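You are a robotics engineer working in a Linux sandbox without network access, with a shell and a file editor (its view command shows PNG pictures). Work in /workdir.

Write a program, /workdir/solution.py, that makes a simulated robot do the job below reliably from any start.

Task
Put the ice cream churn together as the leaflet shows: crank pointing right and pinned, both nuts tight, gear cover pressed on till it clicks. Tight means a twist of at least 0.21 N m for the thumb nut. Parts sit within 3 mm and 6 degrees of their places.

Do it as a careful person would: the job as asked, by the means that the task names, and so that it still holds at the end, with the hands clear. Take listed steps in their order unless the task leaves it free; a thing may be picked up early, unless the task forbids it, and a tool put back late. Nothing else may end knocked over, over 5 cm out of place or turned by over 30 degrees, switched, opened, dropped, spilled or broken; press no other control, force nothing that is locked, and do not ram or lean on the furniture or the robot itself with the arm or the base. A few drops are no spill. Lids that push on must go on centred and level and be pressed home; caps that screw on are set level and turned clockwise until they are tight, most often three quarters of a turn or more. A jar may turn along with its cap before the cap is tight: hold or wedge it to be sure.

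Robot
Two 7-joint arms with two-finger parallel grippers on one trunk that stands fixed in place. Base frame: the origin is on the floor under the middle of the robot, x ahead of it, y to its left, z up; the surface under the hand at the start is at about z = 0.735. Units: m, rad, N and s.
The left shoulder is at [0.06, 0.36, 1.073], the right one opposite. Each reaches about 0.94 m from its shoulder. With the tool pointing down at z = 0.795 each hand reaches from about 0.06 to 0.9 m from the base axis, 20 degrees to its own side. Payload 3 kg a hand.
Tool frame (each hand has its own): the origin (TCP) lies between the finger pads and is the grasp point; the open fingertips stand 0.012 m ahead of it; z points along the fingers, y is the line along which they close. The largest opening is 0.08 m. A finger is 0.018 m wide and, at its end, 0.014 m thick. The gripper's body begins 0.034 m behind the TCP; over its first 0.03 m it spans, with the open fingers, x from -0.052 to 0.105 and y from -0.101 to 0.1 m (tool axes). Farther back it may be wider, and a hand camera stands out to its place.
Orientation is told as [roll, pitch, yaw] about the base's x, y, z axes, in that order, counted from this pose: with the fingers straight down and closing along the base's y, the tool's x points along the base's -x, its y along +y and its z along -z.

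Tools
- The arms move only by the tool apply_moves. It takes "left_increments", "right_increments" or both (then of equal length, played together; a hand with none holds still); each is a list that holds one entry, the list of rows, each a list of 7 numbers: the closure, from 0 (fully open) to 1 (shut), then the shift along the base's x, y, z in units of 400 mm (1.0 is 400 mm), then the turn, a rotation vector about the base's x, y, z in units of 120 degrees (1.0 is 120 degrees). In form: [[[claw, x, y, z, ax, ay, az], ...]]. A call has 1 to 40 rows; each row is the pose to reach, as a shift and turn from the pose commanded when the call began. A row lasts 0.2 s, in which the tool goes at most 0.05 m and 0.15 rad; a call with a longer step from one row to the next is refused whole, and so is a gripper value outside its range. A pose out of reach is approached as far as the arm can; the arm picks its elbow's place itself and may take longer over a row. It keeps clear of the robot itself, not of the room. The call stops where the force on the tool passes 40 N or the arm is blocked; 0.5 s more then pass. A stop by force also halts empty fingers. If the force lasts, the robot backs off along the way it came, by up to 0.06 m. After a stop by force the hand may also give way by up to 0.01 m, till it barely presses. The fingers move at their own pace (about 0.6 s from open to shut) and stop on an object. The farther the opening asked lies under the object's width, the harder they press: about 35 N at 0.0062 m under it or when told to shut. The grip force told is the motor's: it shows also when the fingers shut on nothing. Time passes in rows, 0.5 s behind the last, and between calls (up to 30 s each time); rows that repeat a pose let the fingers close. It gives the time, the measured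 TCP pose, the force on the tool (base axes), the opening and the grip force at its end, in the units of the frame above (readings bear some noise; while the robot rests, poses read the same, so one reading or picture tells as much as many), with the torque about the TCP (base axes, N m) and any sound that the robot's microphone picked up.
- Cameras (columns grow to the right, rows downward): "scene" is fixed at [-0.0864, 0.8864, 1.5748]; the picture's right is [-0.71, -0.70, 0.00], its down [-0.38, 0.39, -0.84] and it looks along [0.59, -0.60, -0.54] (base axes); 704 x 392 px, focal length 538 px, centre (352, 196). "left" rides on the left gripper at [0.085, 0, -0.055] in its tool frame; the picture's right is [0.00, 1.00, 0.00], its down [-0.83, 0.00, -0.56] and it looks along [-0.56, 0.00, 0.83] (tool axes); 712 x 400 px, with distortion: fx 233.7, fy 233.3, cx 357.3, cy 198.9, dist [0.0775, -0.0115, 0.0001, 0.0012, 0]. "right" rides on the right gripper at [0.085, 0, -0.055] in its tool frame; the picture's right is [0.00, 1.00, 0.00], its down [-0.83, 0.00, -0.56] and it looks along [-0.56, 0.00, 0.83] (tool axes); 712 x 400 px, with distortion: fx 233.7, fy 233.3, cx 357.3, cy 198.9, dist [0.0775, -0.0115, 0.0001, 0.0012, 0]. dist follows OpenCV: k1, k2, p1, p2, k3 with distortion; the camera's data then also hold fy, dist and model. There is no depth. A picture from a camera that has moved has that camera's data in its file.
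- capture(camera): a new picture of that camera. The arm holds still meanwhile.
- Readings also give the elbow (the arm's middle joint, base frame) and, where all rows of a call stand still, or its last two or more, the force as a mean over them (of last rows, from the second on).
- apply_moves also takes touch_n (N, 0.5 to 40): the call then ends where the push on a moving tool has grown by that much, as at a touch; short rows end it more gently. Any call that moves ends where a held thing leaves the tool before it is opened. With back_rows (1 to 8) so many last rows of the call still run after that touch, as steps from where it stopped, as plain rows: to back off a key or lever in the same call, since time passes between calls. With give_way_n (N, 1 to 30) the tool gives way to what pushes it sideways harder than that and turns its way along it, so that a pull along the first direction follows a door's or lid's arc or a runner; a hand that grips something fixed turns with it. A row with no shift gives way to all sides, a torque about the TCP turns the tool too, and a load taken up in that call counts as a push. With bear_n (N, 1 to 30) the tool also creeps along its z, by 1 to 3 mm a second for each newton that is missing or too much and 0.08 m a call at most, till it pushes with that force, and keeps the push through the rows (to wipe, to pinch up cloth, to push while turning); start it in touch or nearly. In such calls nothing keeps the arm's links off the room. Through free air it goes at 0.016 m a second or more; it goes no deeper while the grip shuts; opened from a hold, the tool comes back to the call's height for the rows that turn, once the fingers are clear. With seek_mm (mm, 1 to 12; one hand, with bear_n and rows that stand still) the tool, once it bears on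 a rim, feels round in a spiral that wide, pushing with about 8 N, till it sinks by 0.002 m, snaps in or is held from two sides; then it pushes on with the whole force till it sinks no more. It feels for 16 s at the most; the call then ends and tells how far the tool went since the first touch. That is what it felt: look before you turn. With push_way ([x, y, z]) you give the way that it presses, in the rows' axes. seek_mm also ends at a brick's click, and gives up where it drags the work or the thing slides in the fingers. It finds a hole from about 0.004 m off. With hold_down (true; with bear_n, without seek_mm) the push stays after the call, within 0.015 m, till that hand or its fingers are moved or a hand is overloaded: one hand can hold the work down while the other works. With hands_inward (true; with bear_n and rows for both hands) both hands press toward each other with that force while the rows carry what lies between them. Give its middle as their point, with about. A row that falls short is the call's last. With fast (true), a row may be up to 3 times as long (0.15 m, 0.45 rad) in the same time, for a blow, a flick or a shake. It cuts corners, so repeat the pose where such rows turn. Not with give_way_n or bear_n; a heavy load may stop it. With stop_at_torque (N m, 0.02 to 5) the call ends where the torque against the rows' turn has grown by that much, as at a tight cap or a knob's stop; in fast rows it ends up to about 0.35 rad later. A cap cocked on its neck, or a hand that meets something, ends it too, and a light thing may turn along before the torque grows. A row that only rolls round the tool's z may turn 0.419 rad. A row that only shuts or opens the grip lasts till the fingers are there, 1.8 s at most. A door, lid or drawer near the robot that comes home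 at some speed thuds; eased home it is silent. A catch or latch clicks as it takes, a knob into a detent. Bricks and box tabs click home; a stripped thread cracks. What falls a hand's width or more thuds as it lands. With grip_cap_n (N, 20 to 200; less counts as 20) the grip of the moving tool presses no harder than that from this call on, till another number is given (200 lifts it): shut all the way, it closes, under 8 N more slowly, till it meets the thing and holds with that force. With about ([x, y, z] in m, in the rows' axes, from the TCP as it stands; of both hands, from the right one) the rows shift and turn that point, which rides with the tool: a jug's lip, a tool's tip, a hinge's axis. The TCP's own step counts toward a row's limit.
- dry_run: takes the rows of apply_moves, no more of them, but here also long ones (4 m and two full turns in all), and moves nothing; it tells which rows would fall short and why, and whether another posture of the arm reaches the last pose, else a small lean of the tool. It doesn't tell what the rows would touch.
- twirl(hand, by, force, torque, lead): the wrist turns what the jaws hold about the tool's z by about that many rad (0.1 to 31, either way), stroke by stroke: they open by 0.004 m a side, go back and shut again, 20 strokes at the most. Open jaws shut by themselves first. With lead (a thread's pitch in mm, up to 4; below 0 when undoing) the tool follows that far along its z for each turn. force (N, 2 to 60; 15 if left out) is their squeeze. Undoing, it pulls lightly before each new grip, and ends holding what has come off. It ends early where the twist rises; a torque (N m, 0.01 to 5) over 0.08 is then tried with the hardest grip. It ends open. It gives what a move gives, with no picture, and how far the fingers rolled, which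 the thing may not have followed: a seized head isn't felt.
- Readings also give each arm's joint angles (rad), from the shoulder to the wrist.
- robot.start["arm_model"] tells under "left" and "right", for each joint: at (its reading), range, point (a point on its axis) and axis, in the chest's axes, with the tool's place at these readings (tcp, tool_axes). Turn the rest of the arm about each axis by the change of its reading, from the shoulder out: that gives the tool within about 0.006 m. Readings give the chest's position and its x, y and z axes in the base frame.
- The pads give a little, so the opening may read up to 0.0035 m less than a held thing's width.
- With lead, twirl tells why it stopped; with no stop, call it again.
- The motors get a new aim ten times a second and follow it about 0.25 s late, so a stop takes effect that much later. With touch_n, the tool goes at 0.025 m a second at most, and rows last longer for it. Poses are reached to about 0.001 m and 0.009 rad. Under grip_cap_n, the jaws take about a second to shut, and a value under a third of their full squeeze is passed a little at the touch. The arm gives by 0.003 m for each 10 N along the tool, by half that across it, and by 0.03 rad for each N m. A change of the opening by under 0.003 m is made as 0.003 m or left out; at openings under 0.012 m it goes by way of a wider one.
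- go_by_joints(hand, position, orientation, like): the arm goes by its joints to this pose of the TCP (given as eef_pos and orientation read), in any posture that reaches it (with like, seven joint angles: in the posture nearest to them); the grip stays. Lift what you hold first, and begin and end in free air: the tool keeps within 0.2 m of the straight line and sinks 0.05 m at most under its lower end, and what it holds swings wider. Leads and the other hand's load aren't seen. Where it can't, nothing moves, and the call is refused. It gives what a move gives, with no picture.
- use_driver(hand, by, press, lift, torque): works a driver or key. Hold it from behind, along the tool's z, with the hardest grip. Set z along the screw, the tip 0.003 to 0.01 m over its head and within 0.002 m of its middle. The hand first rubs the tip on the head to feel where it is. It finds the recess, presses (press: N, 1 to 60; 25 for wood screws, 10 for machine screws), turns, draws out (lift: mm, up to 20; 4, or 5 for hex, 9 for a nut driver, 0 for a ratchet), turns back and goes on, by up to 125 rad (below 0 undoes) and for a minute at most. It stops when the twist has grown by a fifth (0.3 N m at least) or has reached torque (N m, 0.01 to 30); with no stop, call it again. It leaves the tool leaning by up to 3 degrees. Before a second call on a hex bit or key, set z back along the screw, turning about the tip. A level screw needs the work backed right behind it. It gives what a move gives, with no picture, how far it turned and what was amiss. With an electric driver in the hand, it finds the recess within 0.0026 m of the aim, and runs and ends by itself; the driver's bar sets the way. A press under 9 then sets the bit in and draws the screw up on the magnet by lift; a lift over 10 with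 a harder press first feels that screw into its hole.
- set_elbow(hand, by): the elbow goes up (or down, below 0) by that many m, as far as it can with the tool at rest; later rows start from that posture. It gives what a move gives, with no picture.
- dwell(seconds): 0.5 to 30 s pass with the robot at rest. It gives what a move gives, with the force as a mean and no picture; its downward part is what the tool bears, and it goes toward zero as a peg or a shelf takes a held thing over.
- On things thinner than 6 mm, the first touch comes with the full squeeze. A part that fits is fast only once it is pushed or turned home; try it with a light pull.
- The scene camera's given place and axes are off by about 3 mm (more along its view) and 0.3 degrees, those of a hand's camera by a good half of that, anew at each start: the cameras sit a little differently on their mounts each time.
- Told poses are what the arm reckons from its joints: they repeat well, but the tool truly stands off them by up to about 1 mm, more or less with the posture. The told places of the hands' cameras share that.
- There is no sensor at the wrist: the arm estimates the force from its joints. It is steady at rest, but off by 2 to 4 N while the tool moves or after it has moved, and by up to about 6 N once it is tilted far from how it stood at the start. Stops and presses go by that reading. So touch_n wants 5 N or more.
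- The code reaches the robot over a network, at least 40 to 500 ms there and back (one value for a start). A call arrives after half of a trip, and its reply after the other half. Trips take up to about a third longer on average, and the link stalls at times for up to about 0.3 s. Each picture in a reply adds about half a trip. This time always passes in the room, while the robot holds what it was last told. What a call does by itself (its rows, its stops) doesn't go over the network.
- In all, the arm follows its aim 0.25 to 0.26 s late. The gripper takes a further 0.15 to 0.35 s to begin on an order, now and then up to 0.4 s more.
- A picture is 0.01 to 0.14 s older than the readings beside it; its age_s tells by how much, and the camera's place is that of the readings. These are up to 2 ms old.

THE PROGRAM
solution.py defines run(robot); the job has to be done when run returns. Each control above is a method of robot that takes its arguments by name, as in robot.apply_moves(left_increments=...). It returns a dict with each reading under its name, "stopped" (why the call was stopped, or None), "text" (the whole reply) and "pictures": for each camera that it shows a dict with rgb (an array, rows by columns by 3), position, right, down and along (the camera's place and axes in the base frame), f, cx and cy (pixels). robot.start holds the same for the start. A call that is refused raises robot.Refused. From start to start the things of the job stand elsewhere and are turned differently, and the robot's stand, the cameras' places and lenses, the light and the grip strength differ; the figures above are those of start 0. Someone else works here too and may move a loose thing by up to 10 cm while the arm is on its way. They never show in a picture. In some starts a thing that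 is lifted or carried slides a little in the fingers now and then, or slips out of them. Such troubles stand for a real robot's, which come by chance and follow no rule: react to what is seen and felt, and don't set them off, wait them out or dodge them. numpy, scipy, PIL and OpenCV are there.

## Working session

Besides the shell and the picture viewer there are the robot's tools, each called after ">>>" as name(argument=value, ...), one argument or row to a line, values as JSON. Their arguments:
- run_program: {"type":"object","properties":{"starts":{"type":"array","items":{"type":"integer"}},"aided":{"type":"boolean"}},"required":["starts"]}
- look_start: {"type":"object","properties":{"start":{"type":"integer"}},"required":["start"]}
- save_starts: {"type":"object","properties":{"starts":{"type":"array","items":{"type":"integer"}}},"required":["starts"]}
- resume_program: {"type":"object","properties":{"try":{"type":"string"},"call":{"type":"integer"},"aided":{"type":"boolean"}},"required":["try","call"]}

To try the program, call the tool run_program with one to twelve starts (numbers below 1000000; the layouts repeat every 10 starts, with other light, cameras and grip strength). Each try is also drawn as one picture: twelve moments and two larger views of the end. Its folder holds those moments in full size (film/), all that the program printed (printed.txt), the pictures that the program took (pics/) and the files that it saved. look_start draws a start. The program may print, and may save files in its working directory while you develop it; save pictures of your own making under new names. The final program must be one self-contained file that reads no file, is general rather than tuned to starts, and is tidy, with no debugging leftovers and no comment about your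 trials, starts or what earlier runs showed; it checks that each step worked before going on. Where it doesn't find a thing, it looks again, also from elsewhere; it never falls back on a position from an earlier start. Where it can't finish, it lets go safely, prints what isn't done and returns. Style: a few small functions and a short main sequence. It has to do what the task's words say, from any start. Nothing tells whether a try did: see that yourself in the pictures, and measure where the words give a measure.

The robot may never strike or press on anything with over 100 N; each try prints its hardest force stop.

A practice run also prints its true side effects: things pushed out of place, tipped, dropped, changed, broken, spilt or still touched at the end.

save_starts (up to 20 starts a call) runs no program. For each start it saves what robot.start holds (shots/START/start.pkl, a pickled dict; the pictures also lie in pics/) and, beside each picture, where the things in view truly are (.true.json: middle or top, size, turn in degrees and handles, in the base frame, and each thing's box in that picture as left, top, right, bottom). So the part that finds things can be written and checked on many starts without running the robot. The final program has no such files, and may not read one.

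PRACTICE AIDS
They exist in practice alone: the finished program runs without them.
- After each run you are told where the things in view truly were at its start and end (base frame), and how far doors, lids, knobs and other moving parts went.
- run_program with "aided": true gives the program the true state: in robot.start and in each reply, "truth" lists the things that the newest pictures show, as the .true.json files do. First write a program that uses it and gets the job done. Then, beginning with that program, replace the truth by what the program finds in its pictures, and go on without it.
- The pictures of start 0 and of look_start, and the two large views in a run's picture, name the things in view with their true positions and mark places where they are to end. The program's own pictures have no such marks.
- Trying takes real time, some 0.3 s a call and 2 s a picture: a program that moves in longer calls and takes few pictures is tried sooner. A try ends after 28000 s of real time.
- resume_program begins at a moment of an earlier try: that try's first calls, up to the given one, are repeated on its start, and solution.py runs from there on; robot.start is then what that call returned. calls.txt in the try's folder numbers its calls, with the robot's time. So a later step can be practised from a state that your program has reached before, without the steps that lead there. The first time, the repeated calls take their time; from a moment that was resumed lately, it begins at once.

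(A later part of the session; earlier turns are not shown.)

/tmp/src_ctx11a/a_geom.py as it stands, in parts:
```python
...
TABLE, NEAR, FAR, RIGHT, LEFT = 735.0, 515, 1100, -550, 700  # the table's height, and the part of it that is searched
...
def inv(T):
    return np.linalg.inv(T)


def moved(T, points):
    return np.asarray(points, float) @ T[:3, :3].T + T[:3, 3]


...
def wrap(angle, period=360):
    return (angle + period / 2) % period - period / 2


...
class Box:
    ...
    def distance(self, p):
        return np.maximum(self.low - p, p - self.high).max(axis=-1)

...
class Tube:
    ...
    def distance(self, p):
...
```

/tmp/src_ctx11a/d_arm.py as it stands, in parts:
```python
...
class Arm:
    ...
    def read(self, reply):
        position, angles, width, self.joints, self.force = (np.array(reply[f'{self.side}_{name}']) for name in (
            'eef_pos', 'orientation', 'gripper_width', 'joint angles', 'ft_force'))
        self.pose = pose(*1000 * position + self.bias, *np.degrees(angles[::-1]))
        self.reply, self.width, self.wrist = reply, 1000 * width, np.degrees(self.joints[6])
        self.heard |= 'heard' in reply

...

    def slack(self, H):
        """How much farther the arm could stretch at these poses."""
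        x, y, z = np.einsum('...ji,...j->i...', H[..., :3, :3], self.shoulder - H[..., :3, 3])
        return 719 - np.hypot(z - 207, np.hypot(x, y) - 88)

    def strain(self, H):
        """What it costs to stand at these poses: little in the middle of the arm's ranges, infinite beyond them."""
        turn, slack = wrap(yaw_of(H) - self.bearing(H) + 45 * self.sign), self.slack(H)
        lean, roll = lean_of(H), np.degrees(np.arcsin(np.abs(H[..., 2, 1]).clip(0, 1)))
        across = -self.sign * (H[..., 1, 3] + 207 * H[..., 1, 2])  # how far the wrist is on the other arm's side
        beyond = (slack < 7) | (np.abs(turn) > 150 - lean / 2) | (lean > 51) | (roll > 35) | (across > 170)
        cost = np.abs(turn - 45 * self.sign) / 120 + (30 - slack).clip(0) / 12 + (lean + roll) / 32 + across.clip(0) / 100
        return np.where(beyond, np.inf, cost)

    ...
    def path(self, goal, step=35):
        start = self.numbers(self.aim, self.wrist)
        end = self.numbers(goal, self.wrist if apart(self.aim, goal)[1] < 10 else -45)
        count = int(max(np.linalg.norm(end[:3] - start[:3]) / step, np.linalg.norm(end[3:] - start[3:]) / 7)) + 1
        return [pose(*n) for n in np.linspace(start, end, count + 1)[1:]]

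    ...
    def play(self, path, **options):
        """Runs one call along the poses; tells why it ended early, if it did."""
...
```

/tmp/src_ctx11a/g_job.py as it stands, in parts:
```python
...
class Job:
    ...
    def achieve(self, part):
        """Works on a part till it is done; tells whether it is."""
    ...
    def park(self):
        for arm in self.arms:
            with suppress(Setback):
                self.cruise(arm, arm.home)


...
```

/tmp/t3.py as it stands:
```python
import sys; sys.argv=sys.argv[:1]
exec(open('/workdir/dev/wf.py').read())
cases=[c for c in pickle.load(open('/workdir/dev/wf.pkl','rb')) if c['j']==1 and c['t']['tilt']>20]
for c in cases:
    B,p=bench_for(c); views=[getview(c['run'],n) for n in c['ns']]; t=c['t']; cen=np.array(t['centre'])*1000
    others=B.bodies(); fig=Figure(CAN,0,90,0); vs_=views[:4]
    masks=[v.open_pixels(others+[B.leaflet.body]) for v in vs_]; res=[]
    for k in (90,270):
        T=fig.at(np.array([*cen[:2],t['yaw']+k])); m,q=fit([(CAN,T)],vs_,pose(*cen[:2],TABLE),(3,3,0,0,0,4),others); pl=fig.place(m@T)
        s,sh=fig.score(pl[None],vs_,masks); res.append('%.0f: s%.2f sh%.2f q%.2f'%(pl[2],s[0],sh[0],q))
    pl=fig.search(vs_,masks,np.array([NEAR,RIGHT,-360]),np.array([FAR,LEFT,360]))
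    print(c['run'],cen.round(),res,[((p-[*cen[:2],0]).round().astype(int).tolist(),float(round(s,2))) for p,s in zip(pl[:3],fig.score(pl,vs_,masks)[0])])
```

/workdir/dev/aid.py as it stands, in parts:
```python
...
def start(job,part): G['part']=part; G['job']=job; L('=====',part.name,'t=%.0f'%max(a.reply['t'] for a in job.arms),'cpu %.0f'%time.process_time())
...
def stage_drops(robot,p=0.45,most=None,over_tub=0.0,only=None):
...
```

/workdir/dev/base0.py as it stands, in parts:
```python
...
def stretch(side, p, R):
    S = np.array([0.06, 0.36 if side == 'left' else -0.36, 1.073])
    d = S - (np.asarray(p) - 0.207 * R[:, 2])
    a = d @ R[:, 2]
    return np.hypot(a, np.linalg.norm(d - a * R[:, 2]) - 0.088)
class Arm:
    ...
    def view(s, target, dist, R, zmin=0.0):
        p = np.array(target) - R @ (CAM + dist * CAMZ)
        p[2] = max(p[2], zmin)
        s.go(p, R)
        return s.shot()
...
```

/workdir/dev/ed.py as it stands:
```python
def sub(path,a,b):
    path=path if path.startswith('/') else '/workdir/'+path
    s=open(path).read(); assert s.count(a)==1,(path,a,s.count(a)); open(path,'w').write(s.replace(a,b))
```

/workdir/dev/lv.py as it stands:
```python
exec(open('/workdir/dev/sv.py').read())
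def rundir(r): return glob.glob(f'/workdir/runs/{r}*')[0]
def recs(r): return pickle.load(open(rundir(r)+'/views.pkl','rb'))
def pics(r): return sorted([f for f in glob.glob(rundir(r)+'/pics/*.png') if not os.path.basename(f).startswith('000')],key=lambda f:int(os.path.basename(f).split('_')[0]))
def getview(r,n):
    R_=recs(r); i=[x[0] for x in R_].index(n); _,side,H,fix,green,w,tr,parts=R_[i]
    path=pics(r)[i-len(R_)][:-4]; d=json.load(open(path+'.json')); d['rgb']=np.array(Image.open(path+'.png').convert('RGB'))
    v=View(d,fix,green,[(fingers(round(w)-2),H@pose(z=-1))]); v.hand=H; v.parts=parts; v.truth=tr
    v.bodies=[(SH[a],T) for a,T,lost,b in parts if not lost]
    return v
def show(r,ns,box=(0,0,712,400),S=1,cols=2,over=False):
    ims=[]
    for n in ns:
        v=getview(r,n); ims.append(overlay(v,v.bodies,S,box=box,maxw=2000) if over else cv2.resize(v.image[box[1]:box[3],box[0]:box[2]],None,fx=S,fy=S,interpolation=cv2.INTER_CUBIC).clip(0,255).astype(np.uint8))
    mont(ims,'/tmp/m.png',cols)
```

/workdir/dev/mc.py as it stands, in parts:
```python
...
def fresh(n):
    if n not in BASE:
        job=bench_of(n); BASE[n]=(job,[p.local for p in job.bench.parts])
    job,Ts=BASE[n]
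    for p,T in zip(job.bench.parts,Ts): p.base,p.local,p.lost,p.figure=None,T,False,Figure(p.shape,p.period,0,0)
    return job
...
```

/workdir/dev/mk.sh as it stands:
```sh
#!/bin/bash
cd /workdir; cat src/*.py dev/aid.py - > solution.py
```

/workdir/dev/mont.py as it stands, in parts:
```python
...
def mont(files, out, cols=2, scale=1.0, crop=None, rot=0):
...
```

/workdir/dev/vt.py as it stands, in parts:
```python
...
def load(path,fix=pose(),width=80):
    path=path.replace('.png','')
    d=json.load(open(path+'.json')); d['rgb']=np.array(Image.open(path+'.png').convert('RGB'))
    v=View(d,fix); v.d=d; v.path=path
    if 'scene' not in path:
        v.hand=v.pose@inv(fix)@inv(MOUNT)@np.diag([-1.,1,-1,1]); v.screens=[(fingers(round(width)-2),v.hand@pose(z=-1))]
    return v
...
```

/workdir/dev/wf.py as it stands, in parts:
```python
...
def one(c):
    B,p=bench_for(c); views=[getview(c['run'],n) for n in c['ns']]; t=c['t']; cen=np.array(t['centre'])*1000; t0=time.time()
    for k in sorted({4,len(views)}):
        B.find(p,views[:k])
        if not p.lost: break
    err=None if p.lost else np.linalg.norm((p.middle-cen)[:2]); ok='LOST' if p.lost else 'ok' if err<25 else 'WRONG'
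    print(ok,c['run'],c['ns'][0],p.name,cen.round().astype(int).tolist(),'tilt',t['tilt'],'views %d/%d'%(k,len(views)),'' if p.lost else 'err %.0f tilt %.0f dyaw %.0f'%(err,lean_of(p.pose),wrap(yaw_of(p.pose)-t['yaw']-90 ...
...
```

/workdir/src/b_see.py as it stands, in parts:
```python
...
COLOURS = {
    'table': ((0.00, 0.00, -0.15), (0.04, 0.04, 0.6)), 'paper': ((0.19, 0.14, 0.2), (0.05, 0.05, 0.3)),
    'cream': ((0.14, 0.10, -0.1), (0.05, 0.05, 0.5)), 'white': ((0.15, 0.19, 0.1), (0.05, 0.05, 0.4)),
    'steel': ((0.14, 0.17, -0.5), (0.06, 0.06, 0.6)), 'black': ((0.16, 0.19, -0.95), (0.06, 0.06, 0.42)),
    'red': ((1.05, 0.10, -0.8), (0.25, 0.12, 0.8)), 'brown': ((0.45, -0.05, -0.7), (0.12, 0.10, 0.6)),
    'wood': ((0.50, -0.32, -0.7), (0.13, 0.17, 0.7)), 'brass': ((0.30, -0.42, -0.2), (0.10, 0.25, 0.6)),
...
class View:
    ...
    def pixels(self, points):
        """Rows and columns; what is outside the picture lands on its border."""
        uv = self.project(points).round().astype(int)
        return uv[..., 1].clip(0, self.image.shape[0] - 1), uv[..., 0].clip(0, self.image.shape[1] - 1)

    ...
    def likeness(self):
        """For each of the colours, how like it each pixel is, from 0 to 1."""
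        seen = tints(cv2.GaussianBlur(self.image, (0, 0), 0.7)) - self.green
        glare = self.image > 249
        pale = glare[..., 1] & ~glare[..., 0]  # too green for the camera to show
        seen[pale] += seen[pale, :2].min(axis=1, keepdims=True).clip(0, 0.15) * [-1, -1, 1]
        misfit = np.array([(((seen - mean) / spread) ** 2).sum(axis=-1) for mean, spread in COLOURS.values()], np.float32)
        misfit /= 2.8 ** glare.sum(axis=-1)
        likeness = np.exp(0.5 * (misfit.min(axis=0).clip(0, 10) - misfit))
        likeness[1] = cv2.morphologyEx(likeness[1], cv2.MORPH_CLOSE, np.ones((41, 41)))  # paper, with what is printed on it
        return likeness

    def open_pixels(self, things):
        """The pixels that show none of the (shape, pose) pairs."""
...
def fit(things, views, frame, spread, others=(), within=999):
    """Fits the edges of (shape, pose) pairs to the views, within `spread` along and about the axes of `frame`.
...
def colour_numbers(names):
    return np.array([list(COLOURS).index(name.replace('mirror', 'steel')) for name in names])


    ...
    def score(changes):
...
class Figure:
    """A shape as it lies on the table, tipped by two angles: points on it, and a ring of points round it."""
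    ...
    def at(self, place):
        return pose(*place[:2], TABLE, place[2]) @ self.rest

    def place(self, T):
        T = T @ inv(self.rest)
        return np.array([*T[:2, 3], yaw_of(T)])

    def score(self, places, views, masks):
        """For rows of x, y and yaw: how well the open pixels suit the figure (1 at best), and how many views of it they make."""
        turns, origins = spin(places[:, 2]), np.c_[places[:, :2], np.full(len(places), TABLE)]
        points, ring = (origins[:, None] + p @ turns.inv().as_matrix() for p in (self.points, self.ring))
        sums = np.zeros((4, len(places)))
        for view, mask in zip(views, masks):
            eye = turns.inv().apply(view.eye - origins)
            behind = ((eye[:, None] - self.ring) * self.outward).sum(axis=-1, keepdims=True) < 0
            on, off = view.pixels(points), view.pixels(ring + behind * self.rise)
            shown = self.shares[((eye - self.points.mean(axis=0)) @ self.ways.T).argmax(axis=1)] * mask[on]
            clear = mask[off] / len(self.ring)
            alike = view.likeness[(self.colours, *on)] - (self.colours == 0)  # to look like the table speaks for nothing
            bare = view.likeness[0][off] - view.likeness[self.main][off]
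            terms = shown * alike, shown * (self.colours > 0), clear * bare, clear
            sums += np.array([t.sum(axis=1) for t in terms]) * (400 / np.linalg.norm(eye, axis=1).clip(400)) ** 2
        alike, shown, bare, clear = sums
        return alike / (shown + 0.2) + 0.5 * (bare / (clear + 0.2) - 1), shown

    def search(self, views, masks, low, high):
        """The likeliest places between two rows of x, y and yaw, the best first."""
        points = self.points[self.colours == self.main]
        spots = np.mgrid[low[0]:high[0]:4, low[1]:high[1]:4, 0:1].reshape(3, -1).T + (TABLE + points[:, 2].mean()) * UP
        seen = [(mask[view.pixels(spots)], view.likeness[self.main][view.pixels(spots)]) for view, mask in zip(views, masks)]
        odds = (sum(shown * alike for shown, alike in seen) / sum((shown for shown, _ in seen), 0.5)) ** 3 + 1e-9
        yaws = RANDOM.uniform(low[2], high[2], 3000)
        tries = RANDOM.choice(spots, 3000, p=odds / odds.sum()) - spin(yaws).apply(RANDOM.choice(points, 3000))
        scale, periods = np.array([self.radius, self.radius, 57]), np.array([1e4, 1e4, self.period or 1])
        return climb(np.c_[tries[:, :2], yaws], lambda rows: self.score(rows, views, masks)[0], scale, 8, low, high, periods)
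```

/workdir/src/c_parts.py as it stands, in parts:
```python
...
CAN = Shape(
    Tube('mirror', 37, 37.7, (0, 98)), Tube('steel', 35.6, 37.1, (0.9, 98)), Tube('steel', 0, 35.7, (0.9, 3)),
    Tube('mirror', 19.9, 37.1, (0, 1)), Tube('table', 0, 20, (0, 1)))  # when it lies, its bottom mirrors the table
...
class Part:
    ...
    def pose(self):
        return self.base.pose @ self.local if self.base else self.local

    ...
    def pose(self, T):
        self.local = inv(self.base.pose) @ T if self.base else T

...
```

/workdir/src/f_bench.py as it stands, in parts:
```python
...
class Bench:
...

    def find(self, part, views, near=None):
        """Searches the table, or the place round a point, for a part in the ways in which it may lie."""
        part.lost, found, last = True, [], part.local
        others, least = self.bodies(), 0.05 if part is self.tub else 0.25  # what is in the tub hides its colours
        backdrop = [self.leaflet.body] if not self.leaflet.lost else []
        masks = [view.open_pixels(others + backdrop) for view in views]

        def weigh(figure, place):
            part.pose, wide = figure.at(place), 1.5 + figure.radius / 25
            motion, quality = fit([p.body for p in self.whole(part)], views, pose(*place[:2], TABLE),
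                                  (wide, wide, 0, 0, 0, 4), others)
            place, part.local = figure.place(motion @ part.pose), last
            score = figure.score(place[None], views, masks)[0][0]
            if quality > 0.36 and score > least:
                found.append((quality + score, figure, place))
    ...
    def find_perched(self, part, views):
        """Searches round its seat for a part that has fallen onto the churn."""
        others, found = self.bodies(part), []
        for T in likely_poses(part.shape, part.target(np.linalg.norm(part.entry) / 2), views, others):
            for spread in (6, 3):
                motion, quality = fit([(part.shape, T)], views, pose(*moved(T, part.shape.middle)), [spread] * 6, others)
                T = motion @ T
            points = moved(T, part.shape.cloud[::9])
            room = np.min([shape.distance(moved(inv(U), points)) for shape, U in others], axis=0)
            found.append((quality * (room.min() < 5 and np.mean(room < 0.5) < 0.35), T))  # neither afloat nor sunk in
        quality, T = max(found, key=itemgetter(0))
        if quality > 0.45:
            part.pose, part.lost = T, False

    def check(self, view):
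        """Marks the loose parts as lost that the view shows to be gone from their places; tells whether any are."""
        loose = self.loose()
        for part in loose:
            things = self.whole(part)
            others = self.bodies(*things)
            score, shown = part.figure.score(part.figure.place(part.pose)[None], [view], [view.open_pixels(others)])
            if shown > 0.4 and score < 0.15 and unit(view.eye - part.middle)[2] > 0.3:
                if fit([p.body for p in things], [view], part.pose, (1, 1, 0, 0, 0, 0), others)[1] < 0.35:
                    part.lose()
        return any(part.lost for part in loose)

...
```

```bash
cd /workdir && export OMP_NUM_THREADS=1 OPENBLAS_NUM_THREADS=1; cat > /tmp/e.py <<'EOF'
exec(open('/workdir/dev/ed.py').read())
sub('src/b_see.py','''        return likeness

''','''        return np.concatenate([likeness, np.maximum(likeness[3:4], likeness[4:5])])  # a mirror looks white or like steel

''')
sub('src/b_see.py','''    return np.array([list(COLOURS).index(name.replace('mirror', 'steel')) for name in names])''','''    return np.array([[*COLOURS, 'mirror'].index(name) for name in names])''')
sub('src/b_see.py','''        for view, mask in zip(views, masks):
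            eye = turns''','''        for view, (mask, ring_mask) in zip(views, masks):
            eye = turns''')
sub('src/b_see.py','''            clear = mask[off] / len(self.ring)''','''            clear = ring_mask[off] / len(self.ring)''')
sub('src/b_see.py','''        seen = [(mask[view.pixels(spots)], view.likeness[self.main][view.pixels(spots)]) for view, mask in zip(views, masks)]''',
'''        seen = [(mask[view.pixels(spots)], view.likeness[self.main][view.pixels(spots)]) for view, (_, mask) in zip(views, masks)]''')
sub('src/f_bench.py','''        backdrop = [self.leaflet.body] if not self.leaflet.lost else []
        masks = [view.open_pixels(others + backdrop) for view in views]
''','''        masks = [self.masks(view, others) for view in views]
''')
sub('src/f_bench.py','''[view], [view.open_pixels(others)])''','''[view], [self.masks(view, others)])''')
sub('src/f_bench.py','''    def find(self, part, views, near=None):''','''    def masks(self, view, others):
        """The pixels in which a part may show, and those in which the table may show round it."""
        mask = view.open_pixels(others)
        return mask, mask if self.leaflet.lost else mask & view.open_pixels([self.leaflet.body])

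    def find(self, part, views, near=None):''')
sub('/tmp/t3.py','''masks=[v.open_pixels(others+[B.leaflet.body]) for v in vs_]''','''masks=[B.masks(v,others) for v in vs_]''')
EOF
python /tmp/e.py; python /tmp/t3.py
```

```text
049_start62 [859. 173. 773.] ['-82: s0.69 sh1.53 q0.54', '98: s0.52 sh1.63 q0.55'] [([-3, 0, 280], 0.7), ([2, 2, -264], 0.54), ([4, -2, 252], 0.52)]
049_start66 [809. 408. 773.] ['144: s0.63 sh1.67 q0.54', '-36: s0.64 sh1.67 q0.60'] [([10, 7, 136], 0.66), ([6, 2, -44], 0.64), ([-2, 3, 162], 0.56)]
049_start66 [805. 403. 773.] ['145: s0.73 sh1.63 q0.56', '-35: s0.77 sh1.64 q0.60'] [([-1, 1, 328], 0.77), ([-2, 1, -210], 0.75), ([-3, -5, 177], 0.6)]
051_start74 [740. 264. 773.] ['9: s0.42 sh1.75 q0.55', '-171: s0.68 sh2.22 q0.56'] [([0, 3, 184], 0.68), ([-23, 0, 7], 0.48), ([25, 5, 186], 0.46)]
051_start77 [684. 213. 773.] ['-5: s0.38 sh1.18 q0.60', '174: s0.57 sh1.39 q0.62'] [([1, 0, 173], 0.6), ([0, 3, -15], 0.52), ([25, -3, 132], 0.5)]
054_start90 [910. 352. 773.] ['-76: s0.58 sh1.78 q0.61', '104: s0.61 sh1.65 q0.63'] [([-4, 1, 278], 0.69), ([-13, 4, 124], 0.69), ([4, 12, 303], 0.62)]
054_start91 [972. 309. 773.] ['-8: s0.46 sh1.02 q0.56', '172: s0.23 sh1.70 q0.51'] [([-4, -3, -15], 0.48), ([-8, 6, 18], 0.47), ([-5, 16, -71], 0.44)]
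054_start92 [856. 193. 773.] ['97: s0.54 sh1.35 q0.57', '-84: s0.70 sh1.25 q0.60'] [([-3, 1, 277], 0.72), ([2, 2, -260], 0.56), ([4, -2, 249], 0.53)]
054_start93 [743. 203. 773.] ['2: s0.42 sh1.22 q0.60', '-178: s0.68 sh1.46 q0.67'] [([1, 6, -181], 0.72), ([2, -2, -349], 0.65), ([4, -2, 206], 0.59)]
054_start94 [908. 161. 773.] ['-110: s0.75 sh2.86 q0.55', '71: s0.75 sh2.77 q0.51'] [([5, -2, 74], 0.84), ([-2, 2, 262], 0.83), ([-7, 1, 299], 0.77)]
054_start95 [923. 155. 773.] ['-53: s0.56 sh1.18 q0.60', '127: s0.45 sh1.36 q0.55'] [([5, 4, 300], 0.59), ([-10, -10, -45], 0.56), ([-10, 6, -14], 0.55)]
054_start96 [915. 402. 773.] ['62: s0.71 sh1.24 q0.58', '-118: s0.48 sh1.74 q0.51'] [([-1, 1, 59], 0.73), ([8, 3, 90], 0.64), ([-13, 7, -332], 0.6)]
054_start99 [775. 213. 773.] ['58: s0.66 sh1.46 q0.69', '-122: s0.71 sh1.41 q0.61'] [([7, -4, 61], 0.72), ([6, 2, -116], 0.71), ([5, 9, 88], 0.62)]
```

```bash
cd /workdir && export OMP_NUM_THREADS=1 OPENBLAS_NUM_THREADS=1; (timeout 570 python dev/wf.py 0 2 > /tmp/w0.txt & timeout 570 python dev/wf.py 1 2 > /tmp/w1.txt; wait); cat /tmp/w0.txt /tmp/w1.txt | wc -l; sort /tmp/w0.txt /tmp/w1.txt | grep -v '^ok'; sort /tmp/w0.txt /tmp/w1.txt | awk '/^ok/{t=$9; e=$15; if ((t-e>25||e-t>25) || $11!~/^4/) print}'
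```

```text
117
LOST 047_start53 56 dasher [838, 414, 799] tilt 0 views 10/10  64s
LOST 049_start66 48 dasher [856, 451, 799] tilt 0 views 4/4  17s
ok 049_start61 671 pin [625, -65, 753] tilt 0 views 10/10 err 1 tilt 0 dyaw -67 10s
ok 049_start65 590 pin [625, -65, 753] tilt 0 views 10/10 err 0 tilt 0 dyaw 50 10s
ok 051_start70 645 cover [995, 45, 747] tilt 0 views 4/4 err 1 tilt 180 dyaw -32 8s
```

```bash
cd /workdir && export OMP_NUM_THREADS=1 OPENBLAS_NUM_THREADS=1; cat > /tmp/t6.py <<'EOF'
import sys; sys.argv=sys.argv[:1]
exec(open('/workdir/dev/wf.py').read())
done={(l.split()[1],int(l.split()[2]),l.split()[3]) for f in ('/tmp/w0.txt','/tmp/w1.txt') for l in open(f)}
cases=pickle.load(open('/workdir/dev/wf.pkl','rb'))
k=int(os.environ['K'])
if k==0:
  for c in cases:
    if (c['run'],c['ns'][0]) in (('047_start53',56),('049_start66',48)): print(c['run'],c['parts'][c['j']][0],c['was'],[n for n,T,l,b in c['parts'] if l])
rest=[c for c in cases if (c['run'],c['ns'][0],c['parts'][c['j']][0]) not in done]
for c in rest[k::2]: one(c)
EOF
(K=0 python /tmp/t6.py > /tmp/w2.txt & K=1 python /tmp/t6.py > /tmp/w3.txt; wait); grep -v '^ok' /tmp/w2.txt /tmp/w3.txt; cat /tmp/w2.txt /tmp/w3.txt | awk '/^ok/{t=$9; e=$15; if ((t-e>25||e-t>25) || $11!~/^4/) print}'; cat /tmp/w[23].txt | wc -l
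```

```text
/tmp/w2.txt:047_start53 dasher ['LOST', 'LOST'] ['dasher']
/tmp/w2.txt:049_start66 can ['(808.2 408.5 772.7) yaw -36 tilt 90 '] ['can', 'dasher']
/tmp/w2.txt:049_start66 dasher ['LOST'] ['can', 'dasher']
30
```

```bash
cd /workdir && export OMP_NUM_THREADS=1 OPENBLAS_NUM_THREADS=1; cat dev/mc.py; grep -n -A6 '^#229\|^#263\|^#297' runs/054_start99/log.txt | cut -c1-250 | head -30
```

```text
# random landings after a slip, ideal execution: python3 dev/mc.py seed0 seed1 [names]
exec(open('/workdir/dev/p1.py').read().split("if __name__")[0])
from copy import deepcopy
BASE={}
def fresh(n):
    if n not in BASE:
        job=bench_of(n); BASE[n]=(job,[p.local for p in job.bench.parts])
    job,Ts=BASE[n]
    for p,T in zip(job.bench.parts,Ts): p.base,p.local,p.lost,p.figure=None,T,False,Figure(p.shape,p.period,0,0)
    return job
def lie(p,T):
    T,rest=min(((U,r) for U in T@p.turns() for r in p.rests),key=lambda x:np.linalg.norm(pose(pitch=x[1][0],roll=x[1][1])[2,:3]-x[0][2,:3]))
    p.figure=F=Figure(p.shape,p.period,*rest)
    ax=T[:3,2]; yaw=F.place(T)[2] if p.period or abs(ax[2])>0.99 else np.degrees(np.arctan2(ax[1],ax[0]))
    p.base=None; p.local=F.at([*moved(T,p.shape.middle)[:2],yaw])
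def case(seed,names=None):
    rng=np.random.default_rng(seed); job=fresh(40+seed%10); B=job.bench
    k=rng.choice([i for i,p in enumerate(B.parts) if i and (not names or p.name in names)]); p=B.parts[k]
    for q in B.parts[1:k]: q.lost=True; q.settle()
    others=B.obstacles(p); start=p.middle[:2]; rest=p.rests[rng.integers(len(p.rests))] if p is not B.pin else SIDE
    F=Figure(p.shape,p.period,*rest); along=rng.uniform(0,1)*(rng.random()<0.3)
    for _ in range(300):
        xy=start+along*(WORK_SPOT[:2,3]-start)+rng.normal(size=2)*rng.choice([20,50]); T=F.at([*xy,rng.uniform(0,360)]); pts=moved(T,p.shape.cloud[::3])
        if xy[0]>540 and np.linalg.norm(xy-WORK_SPOT[:2,3])>90 and all(s.distance(moved(inv(U),pts)).min()>0.5 for s,U in others): break
        along*=0.98
    p.local,p.figure=T,F
    return job,p,'%d %s %s (%.0f %.0f %.0f) tub %.0f'%(seed,p.name,rest,*F.place(T),np.linalg.norm(xy-WORK_SPOT[:2,3]))
def play(job,p,limit=8):
    out=[]
    def take(part,plan): out.append('%s%s %.0f/%.0f>%.0f/%.0f t%.0f'%('' if part is p else '['+part.name+']',plan.arm.side[0],*nums(part.pose@plan.grip)[4:],*nums(plan.end@plan.grip)[4:],tilt(plan.end))); job.plan=plan; return plan
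    job.centre_shaft=lambda p:0; job.take=take; job.put_down=lambda part,*a:lie(part,job.plan.end); job.insert=lambda *a:True; job.let_go=lambda *a:0; job.inspect=lambda *a:True
    def pull(goals,costs):
        B=job.bench; ways=[(c+more,g,more,*w) for g,c in zip(goals,costs) for more,*w in tugs(job.arms,B.obstacles(),B.tub,g)]
        if not ways: raise Setback('no pull')
        _,g,more,arm,_,w=min(ways,key=itemgetter(0)); out.append('PULL %s %s w%d c%.0f'%(g[:2,3].round(),arm.side,w,more)); B.tub.local=g
    job.pull=pull
    def shove(part,arm,start,shift):
        out.append('DRAG %s %s lean %.0f'%('' if part is p else part.name,shift[:2].round(),nums(start)[4])); r=np.cross(part.pose[:3,2],UP)*(not part.period); part.local=pose(*shift-r*(r@shift)/2)@part.local
    job.drag=shove
    for a in job.arms: a.look=lambda:0
    for _ in range(limit):
        try:
            if job.mount(p): return out,True
        except Setback as e: return out+[str(e)],False
    return out+['LOOP'],False
if __name__=='__main__':
    for seed in range(int(sys.argv[1]),int(sys.argv[2])) if sys.argv[1]!='-' else map(int,sys.argv[2].split(',')):
        t=time.time(); job,p,txt=case(seed,sys.argv[3] if len(sys.argv)>3 else None); out,ok=play(job,p)
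        print('ok  ' if ok else 'FAIL',txt,'|',', '.join(out),'%.0fs'%(time.time()-t),flush=True)
58:#229   took w75.4
59:#229 PUT DOWN can (648.1 623.9 822.0) tilt 48
60-#232     l (648.9 623.5 849.9 30.2 -47.9 -0.2) F (1.2 -1.3 -7.3) w75.4  {'left hand out of reach, approached as far as the arm can': 'row 11 (row 11: joint 6 at its end (1 is at the shoulder); short by 0.008 m and 0.0 rad)'}
61-#232 RECOVER left hand out of reach, approached as far as the arm can
62-#233 PUT DOWN can (650.1 663.5 774.9) tilt 42
63-#237     l (650.2 664.0 775.0 89.6 42.1 0.3) F (-2.1 0.7 2.4) w75.4 TOUCH 
64-#253 find can near (649.2 626.2 772.7) yaw 89 tilt 90 true-est (-0.2 0.8 0.3) yaw 0 tilt 90/90
65-#253 take can left (649.7 664.2 774.9 89.3 42.0 -0.0) -> (648.1 623.9 822.0 30.0 -48.0 0.0) cpu 170
--
68:#263   took w75.4
69:#263 PUT DOWN can (648.1 623.9 822.0) tilt 48
70-#266     l (648.7 623.4 850.2 29.8 -47.8 0.2) F (0.5 1.5 -4.5) w75.4  {'left hand out of reach, approached as far as the arm can': 'row 11 (row 11: joint 6 at its end (1 is at the shoulder); short by 0.007 m and 0.0 rad)'}
71-#266 RECOVER left hand out of reach, approached as far as the arm can
72-#267 PUT DOWN can (649.9 664.3 774.9) tilt 42
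73-#271     l (650.1 665.1 775.3 89.0 41.8 -0.2) F (-1.0 2.1 -0.5) w75.4 TOUCH 
74-#287 find can near (649.6 626.5 772.7) yaw 89 tilt 90 true-est (0.4 0.5 0.3) yaw 0 tilt 90/90
75-#287 take can left (650.1 664.5 774.9 89.2 42.0 0.0) -> (648.1 623.9 822.0 30.0 -48.0 0.0) cpu 178
--
78:#297   took w75.4
79:#297 PUT DOWN can (648.1 623.9 822.0) tilt 48
80-#301     l (648.9 624.4 840.4 30.3 -47.7 -0.2) F (1.9 -0.9 -4.6) w75.4  {'left hand out of reach, approached as far as the arm can': 'row 2 (row 2: joint 6 at its end (1 is at the shoulder); short by 0.003 m and 0.0 rad)'}
81-#302     l (649.0 624.4 838.1 29.9 -47.3 0.3) F (-0.2 -0.6 -5.6) w75.4  {'left hand out of reach, approached as far as the arm can': 'row 3 (row 3: joint 6 at its end (1 is at the shoulder); short by 0.005 m and 0.0 rad)'}
82-#303     l (649.5 623.8 833.4 29.9 -47.3 0.3) F (1.4 0.2 -4.1) w75.4  {'left hand out of reach, approached as far as the arm can': 'row 3 (row 3: joint 6 at its end (1 is at the shoulder); short by 0.003 m and 0.0 rad)'}
83-#312 UNTWIST left (-2.4 0.6 2.4 2.5 -0.4 1.1 0.3)
84-#320 find can near (650.7 624.8 784.0) yaw 161 tilt 0 true-est (0.3 0.2 -0.0) yaw 0 tilt 0/0
85-#320 take can left (650.7 624.8 823.0 26.0 0.0 0.0) -> (725.8 83.9 837.0 -44.5 0.0 0.0) cpu 183
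```

```bash
cd /workdir && export OMP_NUM_THREADS=1 OPENBLAS_NUM_THREADS=1; python - <<'EOF'
import pickle
s=pickle.load(open('/workdir/shots/0/start.pkl','rb'))
print([j['range'] for j in s['arm_model']['left']['joints']] if 'joints' in s['arm_model']['left'] else s['arm_model']['left'])
EOF
cat > /tmp/e.py <<'EOF'
exec(open('/workdir/dev/ed.py').read())
sub('src/d_arm.py','''    def slack(self, H):
        """How much farther the arm could stretch at these poses."""
        x, y, z = np.einsum('...ji,...j->i...', H[..., :3, :3], self.shoulder - H[..., :3, 3])
        return 719 - np.hypot(z - 207, np.hypot(x, y) - 88)
''','''    def span(self, H):
        """How far the shoulder is from the wrist at these poses, across the hand and along it."""
        x, y, z = np.einsum('...ji,...j->i...', H[..., :3, :3], self.shoulder - H[..., :3, 3])
        return np.hypot(x, y) - 88, z - 207

    def slack(self, H):
        """How much farther the arm could stretch."""
        return 719 - np.hypot(*self.span(H))
''')
sub('src/d_arm.py','''(roll > 35) | (across > 170)
''','''(roll > 35) | (across > 170)
        beyond |= np.degrees(np.arctan2(*self.span(H))) < 2 + slack / 10  # the wrist can't bend up that far
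''')
sub('src/f_bench.py','''            room = np.min([shape.distance(moved(inv(U), points)) for shape, U in others], axis=0)
            found.append((quality * (room.min() < 5 and np.mean(room < 0.5) < 0.35), T))  # neither afloat nor sunk in
''','''            room = np.min([shape.distance(moved(inv(U), points)) for shape, U in others], axis=0)
            borne = room.min() < 5 and np.mean(room < 0.5) < 0.35 and points[:, 2].min() > TABLE
            found.append((quality * borne, T))
''')
EOF
python /tmp/e.py
cat > /tmp/t7.py <<'EOF'
import sys; sys.argv=sys.argv[:1]
exec(open('/workdir/dev/ls2.py').read())
cases=[c for c in pickle.load(open('/workdir/dev/wf.pkl','rb')) if c['j']==1 and c['t']['tilt']>20 and c['run'] in ('054_start90','054_start91','054_start94','054_start95','054_start96','054_start99')]
for c in cases[int(os.environ['K'])::2]:
  for k in (90,270):
    job=fresh(40); B=job.bench
    for p,(T,m,lost,tip,tu) in zip(B.parts+[B.leaflet,B.holder],c['ps']): p.local,p.base,p.lost,p.figure,p.tumbled,p.slides=T,None,False,tip and Figure(p.shape,p.period,*tip),tu,0
    p=B.parts[1]; p.figure=Figure(CAN,0,90,0); cen=np.array(c['t']['centre'])*1000; p.local=p.figure.at(np.array([*cen[:2],c['t']['yaw']+k])); t=time.time()
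    print(c['run'],cen.round(),wrap(c['t']['yaw']+k),play(job,p),'%.0fs'%(time.time()-t),flush=True)
EOF
(K=0 python /tmp/t7.py > /tmp/w2.txt & K=1 python /tmp/t7.py > /tmp/w3.txt; wait); cat /tmp/w[23].txt
```

```text
{'at': [0.11484, -0.33249, 0.13474, 2.28952, 0.04625, 1.18194, 0.2227], 'range': [[-2.86234, 2.86234], [-1.72788, 1.72788], [-2.86234, 2.86234], [0.10472, 3.03687], [-2.86234, 2.86234], [-0.57596, 3.12414], [-3.64774, 2.07694]], 'point': [[0.06, 0.36, 0.0], [0.06, 0.36, 0.0], [-0.0424, 0.3718, 0.2987], [0.0331, 0.3519, 0.3254], [0.4091, 0.2621, 0.2561], [0.4091, 0.2621, 0.2561], [0.4949, 0.2426, 0.1491]], 'axis': [[0.0, 0.0, -1.0], [0.1146, 0.9934, 0.0], [0.3242, -0.0374, -0.9453], [0.2397, 0.9699, 0.0439], [-0.9022, 0.2059, 0.3789], [0.2229, 0.9748, 0.0011], [-0.0004, -0.001, 1.0]], 'slides': [False, False, False, False, False, False, False], 'tcp': [0.495, 0.2427, 0.0491], 'tool_axes': [[-1.0, 0.0021, -0.0004], [0.0021, 1.0, 0.001], [0.0004, 0.001, -1.0]]}
054_start90 [910. 352. 773.] -76.0 (['DRAG  [-55. -95.] lean -24', 'l 0/15>0/0 t90', 'l 42/-0>-48/0 t0', 'l -6/0>-6/0 t0'], True) 10s
054_start90 [910. 352. 773.] 104.0 (['DRAG  [ -28. -106.] lean -24', 'l -0/15>0/0 t90', 'l 42/-0>-48/0 t0', 'l -6/0>-6/0 t0'], True) 9s
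054_start94 [908. 161. 773.] -109.0 (['PULL [654.  85.] left w14 c-5', 'DRAG  [-49.  49.] lean -36', 'l 0/15>0/0 t90', 'l 46/-22>-42/0 t0', 'l 0/0>0/0 t0'], True) 16s
054_start94 [908. 161. 773.] 71.0 (['DRAG  [-18.  68.] lean -36', 'l -5/30>-6/0 t90', 'l 46/-22>-42/0 t0', 'l 0/0>0/0 t0'], True) 9s
054_start96 [915. 402. 773.] 63.0 (['l -23/-16>-24/-0 t90', 'l 42/-0>-48/0 t0', 'l 0/0>0/0 t0'], True) 5s
054_start96 [915. 402. 773.] -117.0 (['l -23/-16>-24/0 t90', 'l 42/-0>-48/0 t0', 'l 0/0>0/0 t0'], True) 6s
054_start91 [972. 309. 773.] -8.0 (['[pack]l 0/0>0/0 t0', 'l -30/0>-30/0 t90', 'l 40/-20>-48/0 t0', 'l 0/0>0/0 t0'], True) 26s
054_start91 [972. 309. 773.] 172.0 (['[pack]l 0/0>0/0 t0', 'l -30/0>-30/0 t90', 'l 42/-0>-48/0 t0', 'l 0/0>0/0 t0'], True) 18s
054_start95 [923. 155. 773.] -53.0 (['l -36/0>-36/0 t90', 'l 0/-15>0/0 t90', 'l 42/0>-48/-0 t0', 'l 0/0>0/0 t0'], True) 8s
054_start95 [923. 155. 773.] 127.0 (['l -36/0>-36/0 t90', 'l 42/0>-48/-0 t0', 'l 0/0>0/0 t0'], True) 5s
054_start99 [775. 213. 773.] 58.0 (['DRAG  [18. 30.] lean -24', 'l 0/0>0/0 t90', 'l 48/-0>-42/-0 t0', 'l 0/0>0/0 t0'], True) 10s
054_start99 [775. 213. 773.] -122.0 (['DRAG  [18. 30.] lean -12', 'l 0/0>0/0 t90', 'l 48/-0>-42/-0 t0', 'l 0/0>0/0 t0'], True) 10s
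```

```bash
cd /workdir && export OMP_NUM_THREADS=1 OPENBLAS_NUM_THREADS=1; cat > /tmp/t8.py <<'EOF'
import sys; sys.argv=sys.argv[:1]
exec(open('/workdir/dev/wf.py').read())
todo=[]
for d in sorted(glob.glob('/workdir/runs/0[45]*')):
    r=os.path.basename(d)
    if r<'049' or not os.path.exists(d+'/views.pkl'): continue
    for m in re.finditer(r'#(\d+) find can near \((\S+) (\S+) \S+\) yaw (\S+) tilt 90',open(d+'/log.txt').read()): todo.append((r,int(m[1]),float(m[2]),float(m[3]),float(m[4])))
fig=Figure(CAN,0,90,0)
for r,n,x,y,yaw in todo[int(os.environ['K'])::2]:
    try: ns=[v[0] for v in recs(r) if v[0]<=n][-3:]; views=[getview(r,k) for k in ns]
    except Exception as e: print(r,e); continue
    if ns[-1]!=n: continue
    others=views[-1].bodies; masks=[(v.open_pixels(others),)*2 for v in views]; res=[]
    for k in (0,180):
        T=fig.at(np.array([x,y,yaw+k])); m,q=fit([(CAN,T)],views,pose(x,y,TABLE),(3,3,0,0,0,4),others); pl=fig.place(m@T)
        s,sh=fig.score(pl[None],views,masks); res.append((s[0],q))
    print(r,n,(x,y,yaw),'s %.2f/%.2f q %.2f/%.2f  margin %.2f'%(res[0][0],res[1][0],res[0][1],res[1][1],sum(res[0])-sum(res[1])),flush=True)
EOF
(K=0 python /tmp/t8.py > /tmp/w2.txt & K=1 python /tmp/t8.py > /tmp/w3.txt; wait); sort /tmp/w[23].txt
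```

```text
049_start62 141 (858.2, 173.2, 97.0) s 0.60/0.74 q 0.52/0.54  margin -0.17
049_start62 182 (858.1, 173.4, 97.0) s 0.59/0.73 q 0.52/0.56  margin -0.18
049_start62 223 (858.1, 173.5, 97.0) s 0.60/0.73 q 0.52/0.56  margin -0.17
049_start62 266 (858.2, 173.6, 97.0) s 0.60/0.73 q 0.50/0.51  margin -0.14
049_start66 217 (805.2, 403.0, 144.0) s 0.76/0.75 q 0.57/0.53  margin 0.05
049_start66 248 (676.1, 548.8, 90.0) s 0.65/0.79 q 0.51/0.51  margin -0.15
049_start66 67 (808.8, 407.7, 143.0) s 0.65/0.62 q 0.56/0.54  margin 0.05
051_start74 113 (726.4, -106.3, 30.0) s 0.75/0.70 q 0.53/0.48  margin 0.10
051_start74 143 (802.6, -401.1, 90.0) s 0.72/0.61 q 0.47/0.48  margin 0.10
051_start74 69 (740.5, 264.0, -171.0) s 0.75/0.59 q 0.46/0.47  margin 0.16
051_start77 129 (781.0, 195.0, 156.0) s 0.77/0.66 q 0.57/0.57  margin 0.11
051_start77 148 (801.0, 191.4, 155.0) s 0.80/0.70 q 0.52/0.52  margin 0.10
051_start77 168 (809.2, 201.4, 155.0) s 0.81/0.71 q 0.52/0.49  margin 0.12
051_start77 188 (826.1, 211.4, 155.0) s 0.77/0.70 q 0.50/0.45  margin 0.12
051_start77 208 (853.7, 213.2, 156.0) s 0.75/0.66 q 0.51/0.47  margin 0.13
051_start77 228 (865.7, 230.5, 156.0) s 0.70/0.55 q 0.50/0.44  margin 0.21
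051_start77 247 (866.6, 244.6, 156.0) s 0.69/0.59 q 0.50/0.46  margin 0.13
051_start77 266 (871.5, 226.5, 156.0) s 0.67/0.56 q 0.52/0.47  margin 0.16
051_start77 285 (865.9, 246.4, 156.0) s 0.69/0.58 q 0.50/0.47  margin 0.14
051_start77 304 (870.2, 203.6, 156.0) s 0.69/0.54 q 0.54/0.52  margin 0.17
051_start77 323 (864.8, 224.9, 157.0) s 0.71/0.55 q 0.49/0.43  margin 0.22
051_start77 342 (867.8, 241.6, 157.0) s 0.69/0.57 q 0.53/0.50  margin 0.15
051_start77 361 (882.3, 220.8, 157.0) s 0.64/0.53 q 0.57/0.55  margin 0.13
051_start77 380 (867.5, 241.5, 157.0) s 0.70/0.53 q 0.51/0.46  margin 0.22
051_start77 399 (874.3, 227.6, 157.0) s 0.67/0.58 q 0.51/0.49  margin 0.11
051_start77 418 (867.7, 244.5, 157.0) s 0.69/0.58 q 0.52/0.49  margin 0.14
051_start77 437 (871.3, 223.9, 156.0) s 0.68/0.57 q 0.52/0.49  margin 0.14
051_start77 456 (866.0, 243.8, 156.0) s 0.70/0.58 q 0.50/0.44  margin 0.17
051_start77 475 (870.3, 205.1, 156.0) s 0.70/0.54 q 0.51/0.51  margin 0.17
051_start77 98 (683.9, 213.1, 174.0) s 0.73/0.61 q 0.55/0.54  margin 0.14
054_start92 132 (855.3, 192.4, -84.0) s 0.78/0.67 q 0.58/0.54  margin 0.16
054_start92 161 (646.6, 623.1, -30.0) s 0.83/0.78 q 0.52/0.48  margin 0.09
054_start92 95 (855.4, 193.8, -84.0) s 0.78/0.67 q 0.58/0.54  margin 0.14
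054_start93 117 (810.0, 206.6, -178.0) s 0.79/0.75 q 0.55/0.53  margin 0.06
054_start93 98 (744.3, 203.1, -178.0) s 0.70/0.45 q 0.60/0.55  margin 0.28
054_start96 76 (915.4, 401.1, 63.0) s 0.72/0.58 q 0.59/0.55  margin 0.18
054_start99 168 (774.6, 212.0, -121.0) s 0.76/0.67 q 0.51/0.51  margin 0.09
054_start99 187 (828.0, 306.8, -121.0) s 0.76/0.62 q 0.48/0.48  margin 0.15
054_start99 219 (649.1, 625.4, 89.0) s 0.81/0.68 q 0.46/0.42  margin 0.18
054_start99 253 (649.2, 626.2, 89.0) s 0.81/0.69 q 0.45/0.40  margin 0.17
054_start99 287 (649.6, 626.5, 89.0) s 0.81/0.69 q 0.47/0.42  margin 0.17
```

```bash
cd /workdir && export OMP_NUM_THREADS=1 OPENBLAS_NUM_THREADS=1; cat > /tmp/t9.py <<'EOF'
import sys; sys.argv=sys.argv[:1]
exec(open('/workdir/dev/wf.py').read())
ims=[]
for r,n in (('049_start66',67),('054_start93',117),('054_start92',161)):
    for k in [v[0] for v in recs(r) if v[0]<=n][-3:]: ims.append(cv2.resize(getview(r,k).image[:300,120:590],None,fx=1,fy=1).astype(np.uint8))
mont(ims,'/tmp/m.png',3)
EOF
python /tmp/t9.py
```

```text
(no output)
```

View /tmp/m.png

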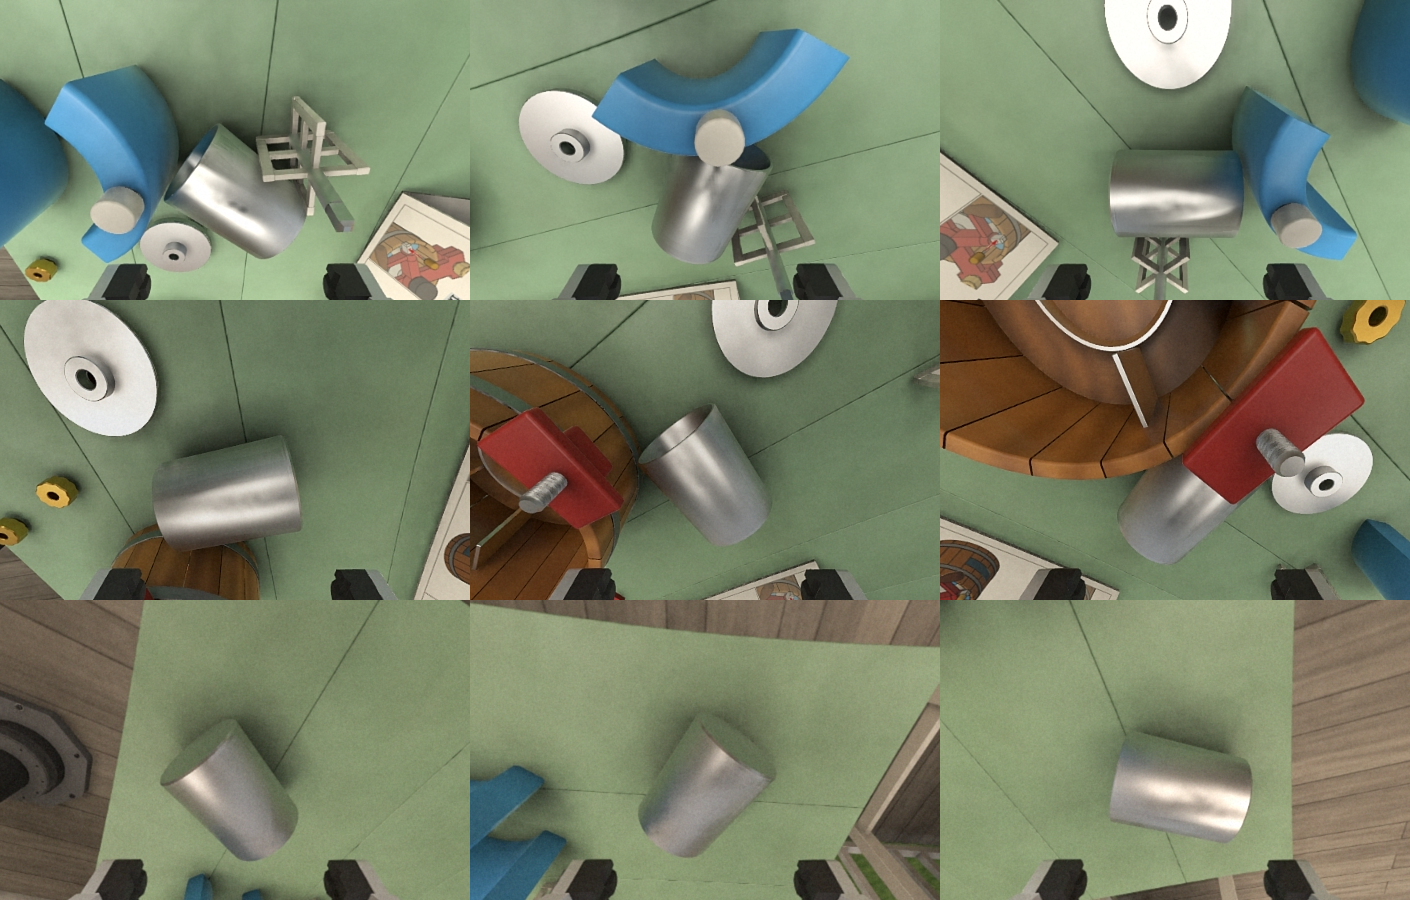

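```bash
cd /workdir && bash dev/mk.sh <<'EOF'
def run(robot):
    stage_drops(robot,1.0,most={'can':2},only=['can'])
    job=Job(robot)
    for part in job.bench.parts[:2]:
        if not job.achieve(part): print('Not done',part.name); break
    job.park()
EOF
```

```text
(no output)
```

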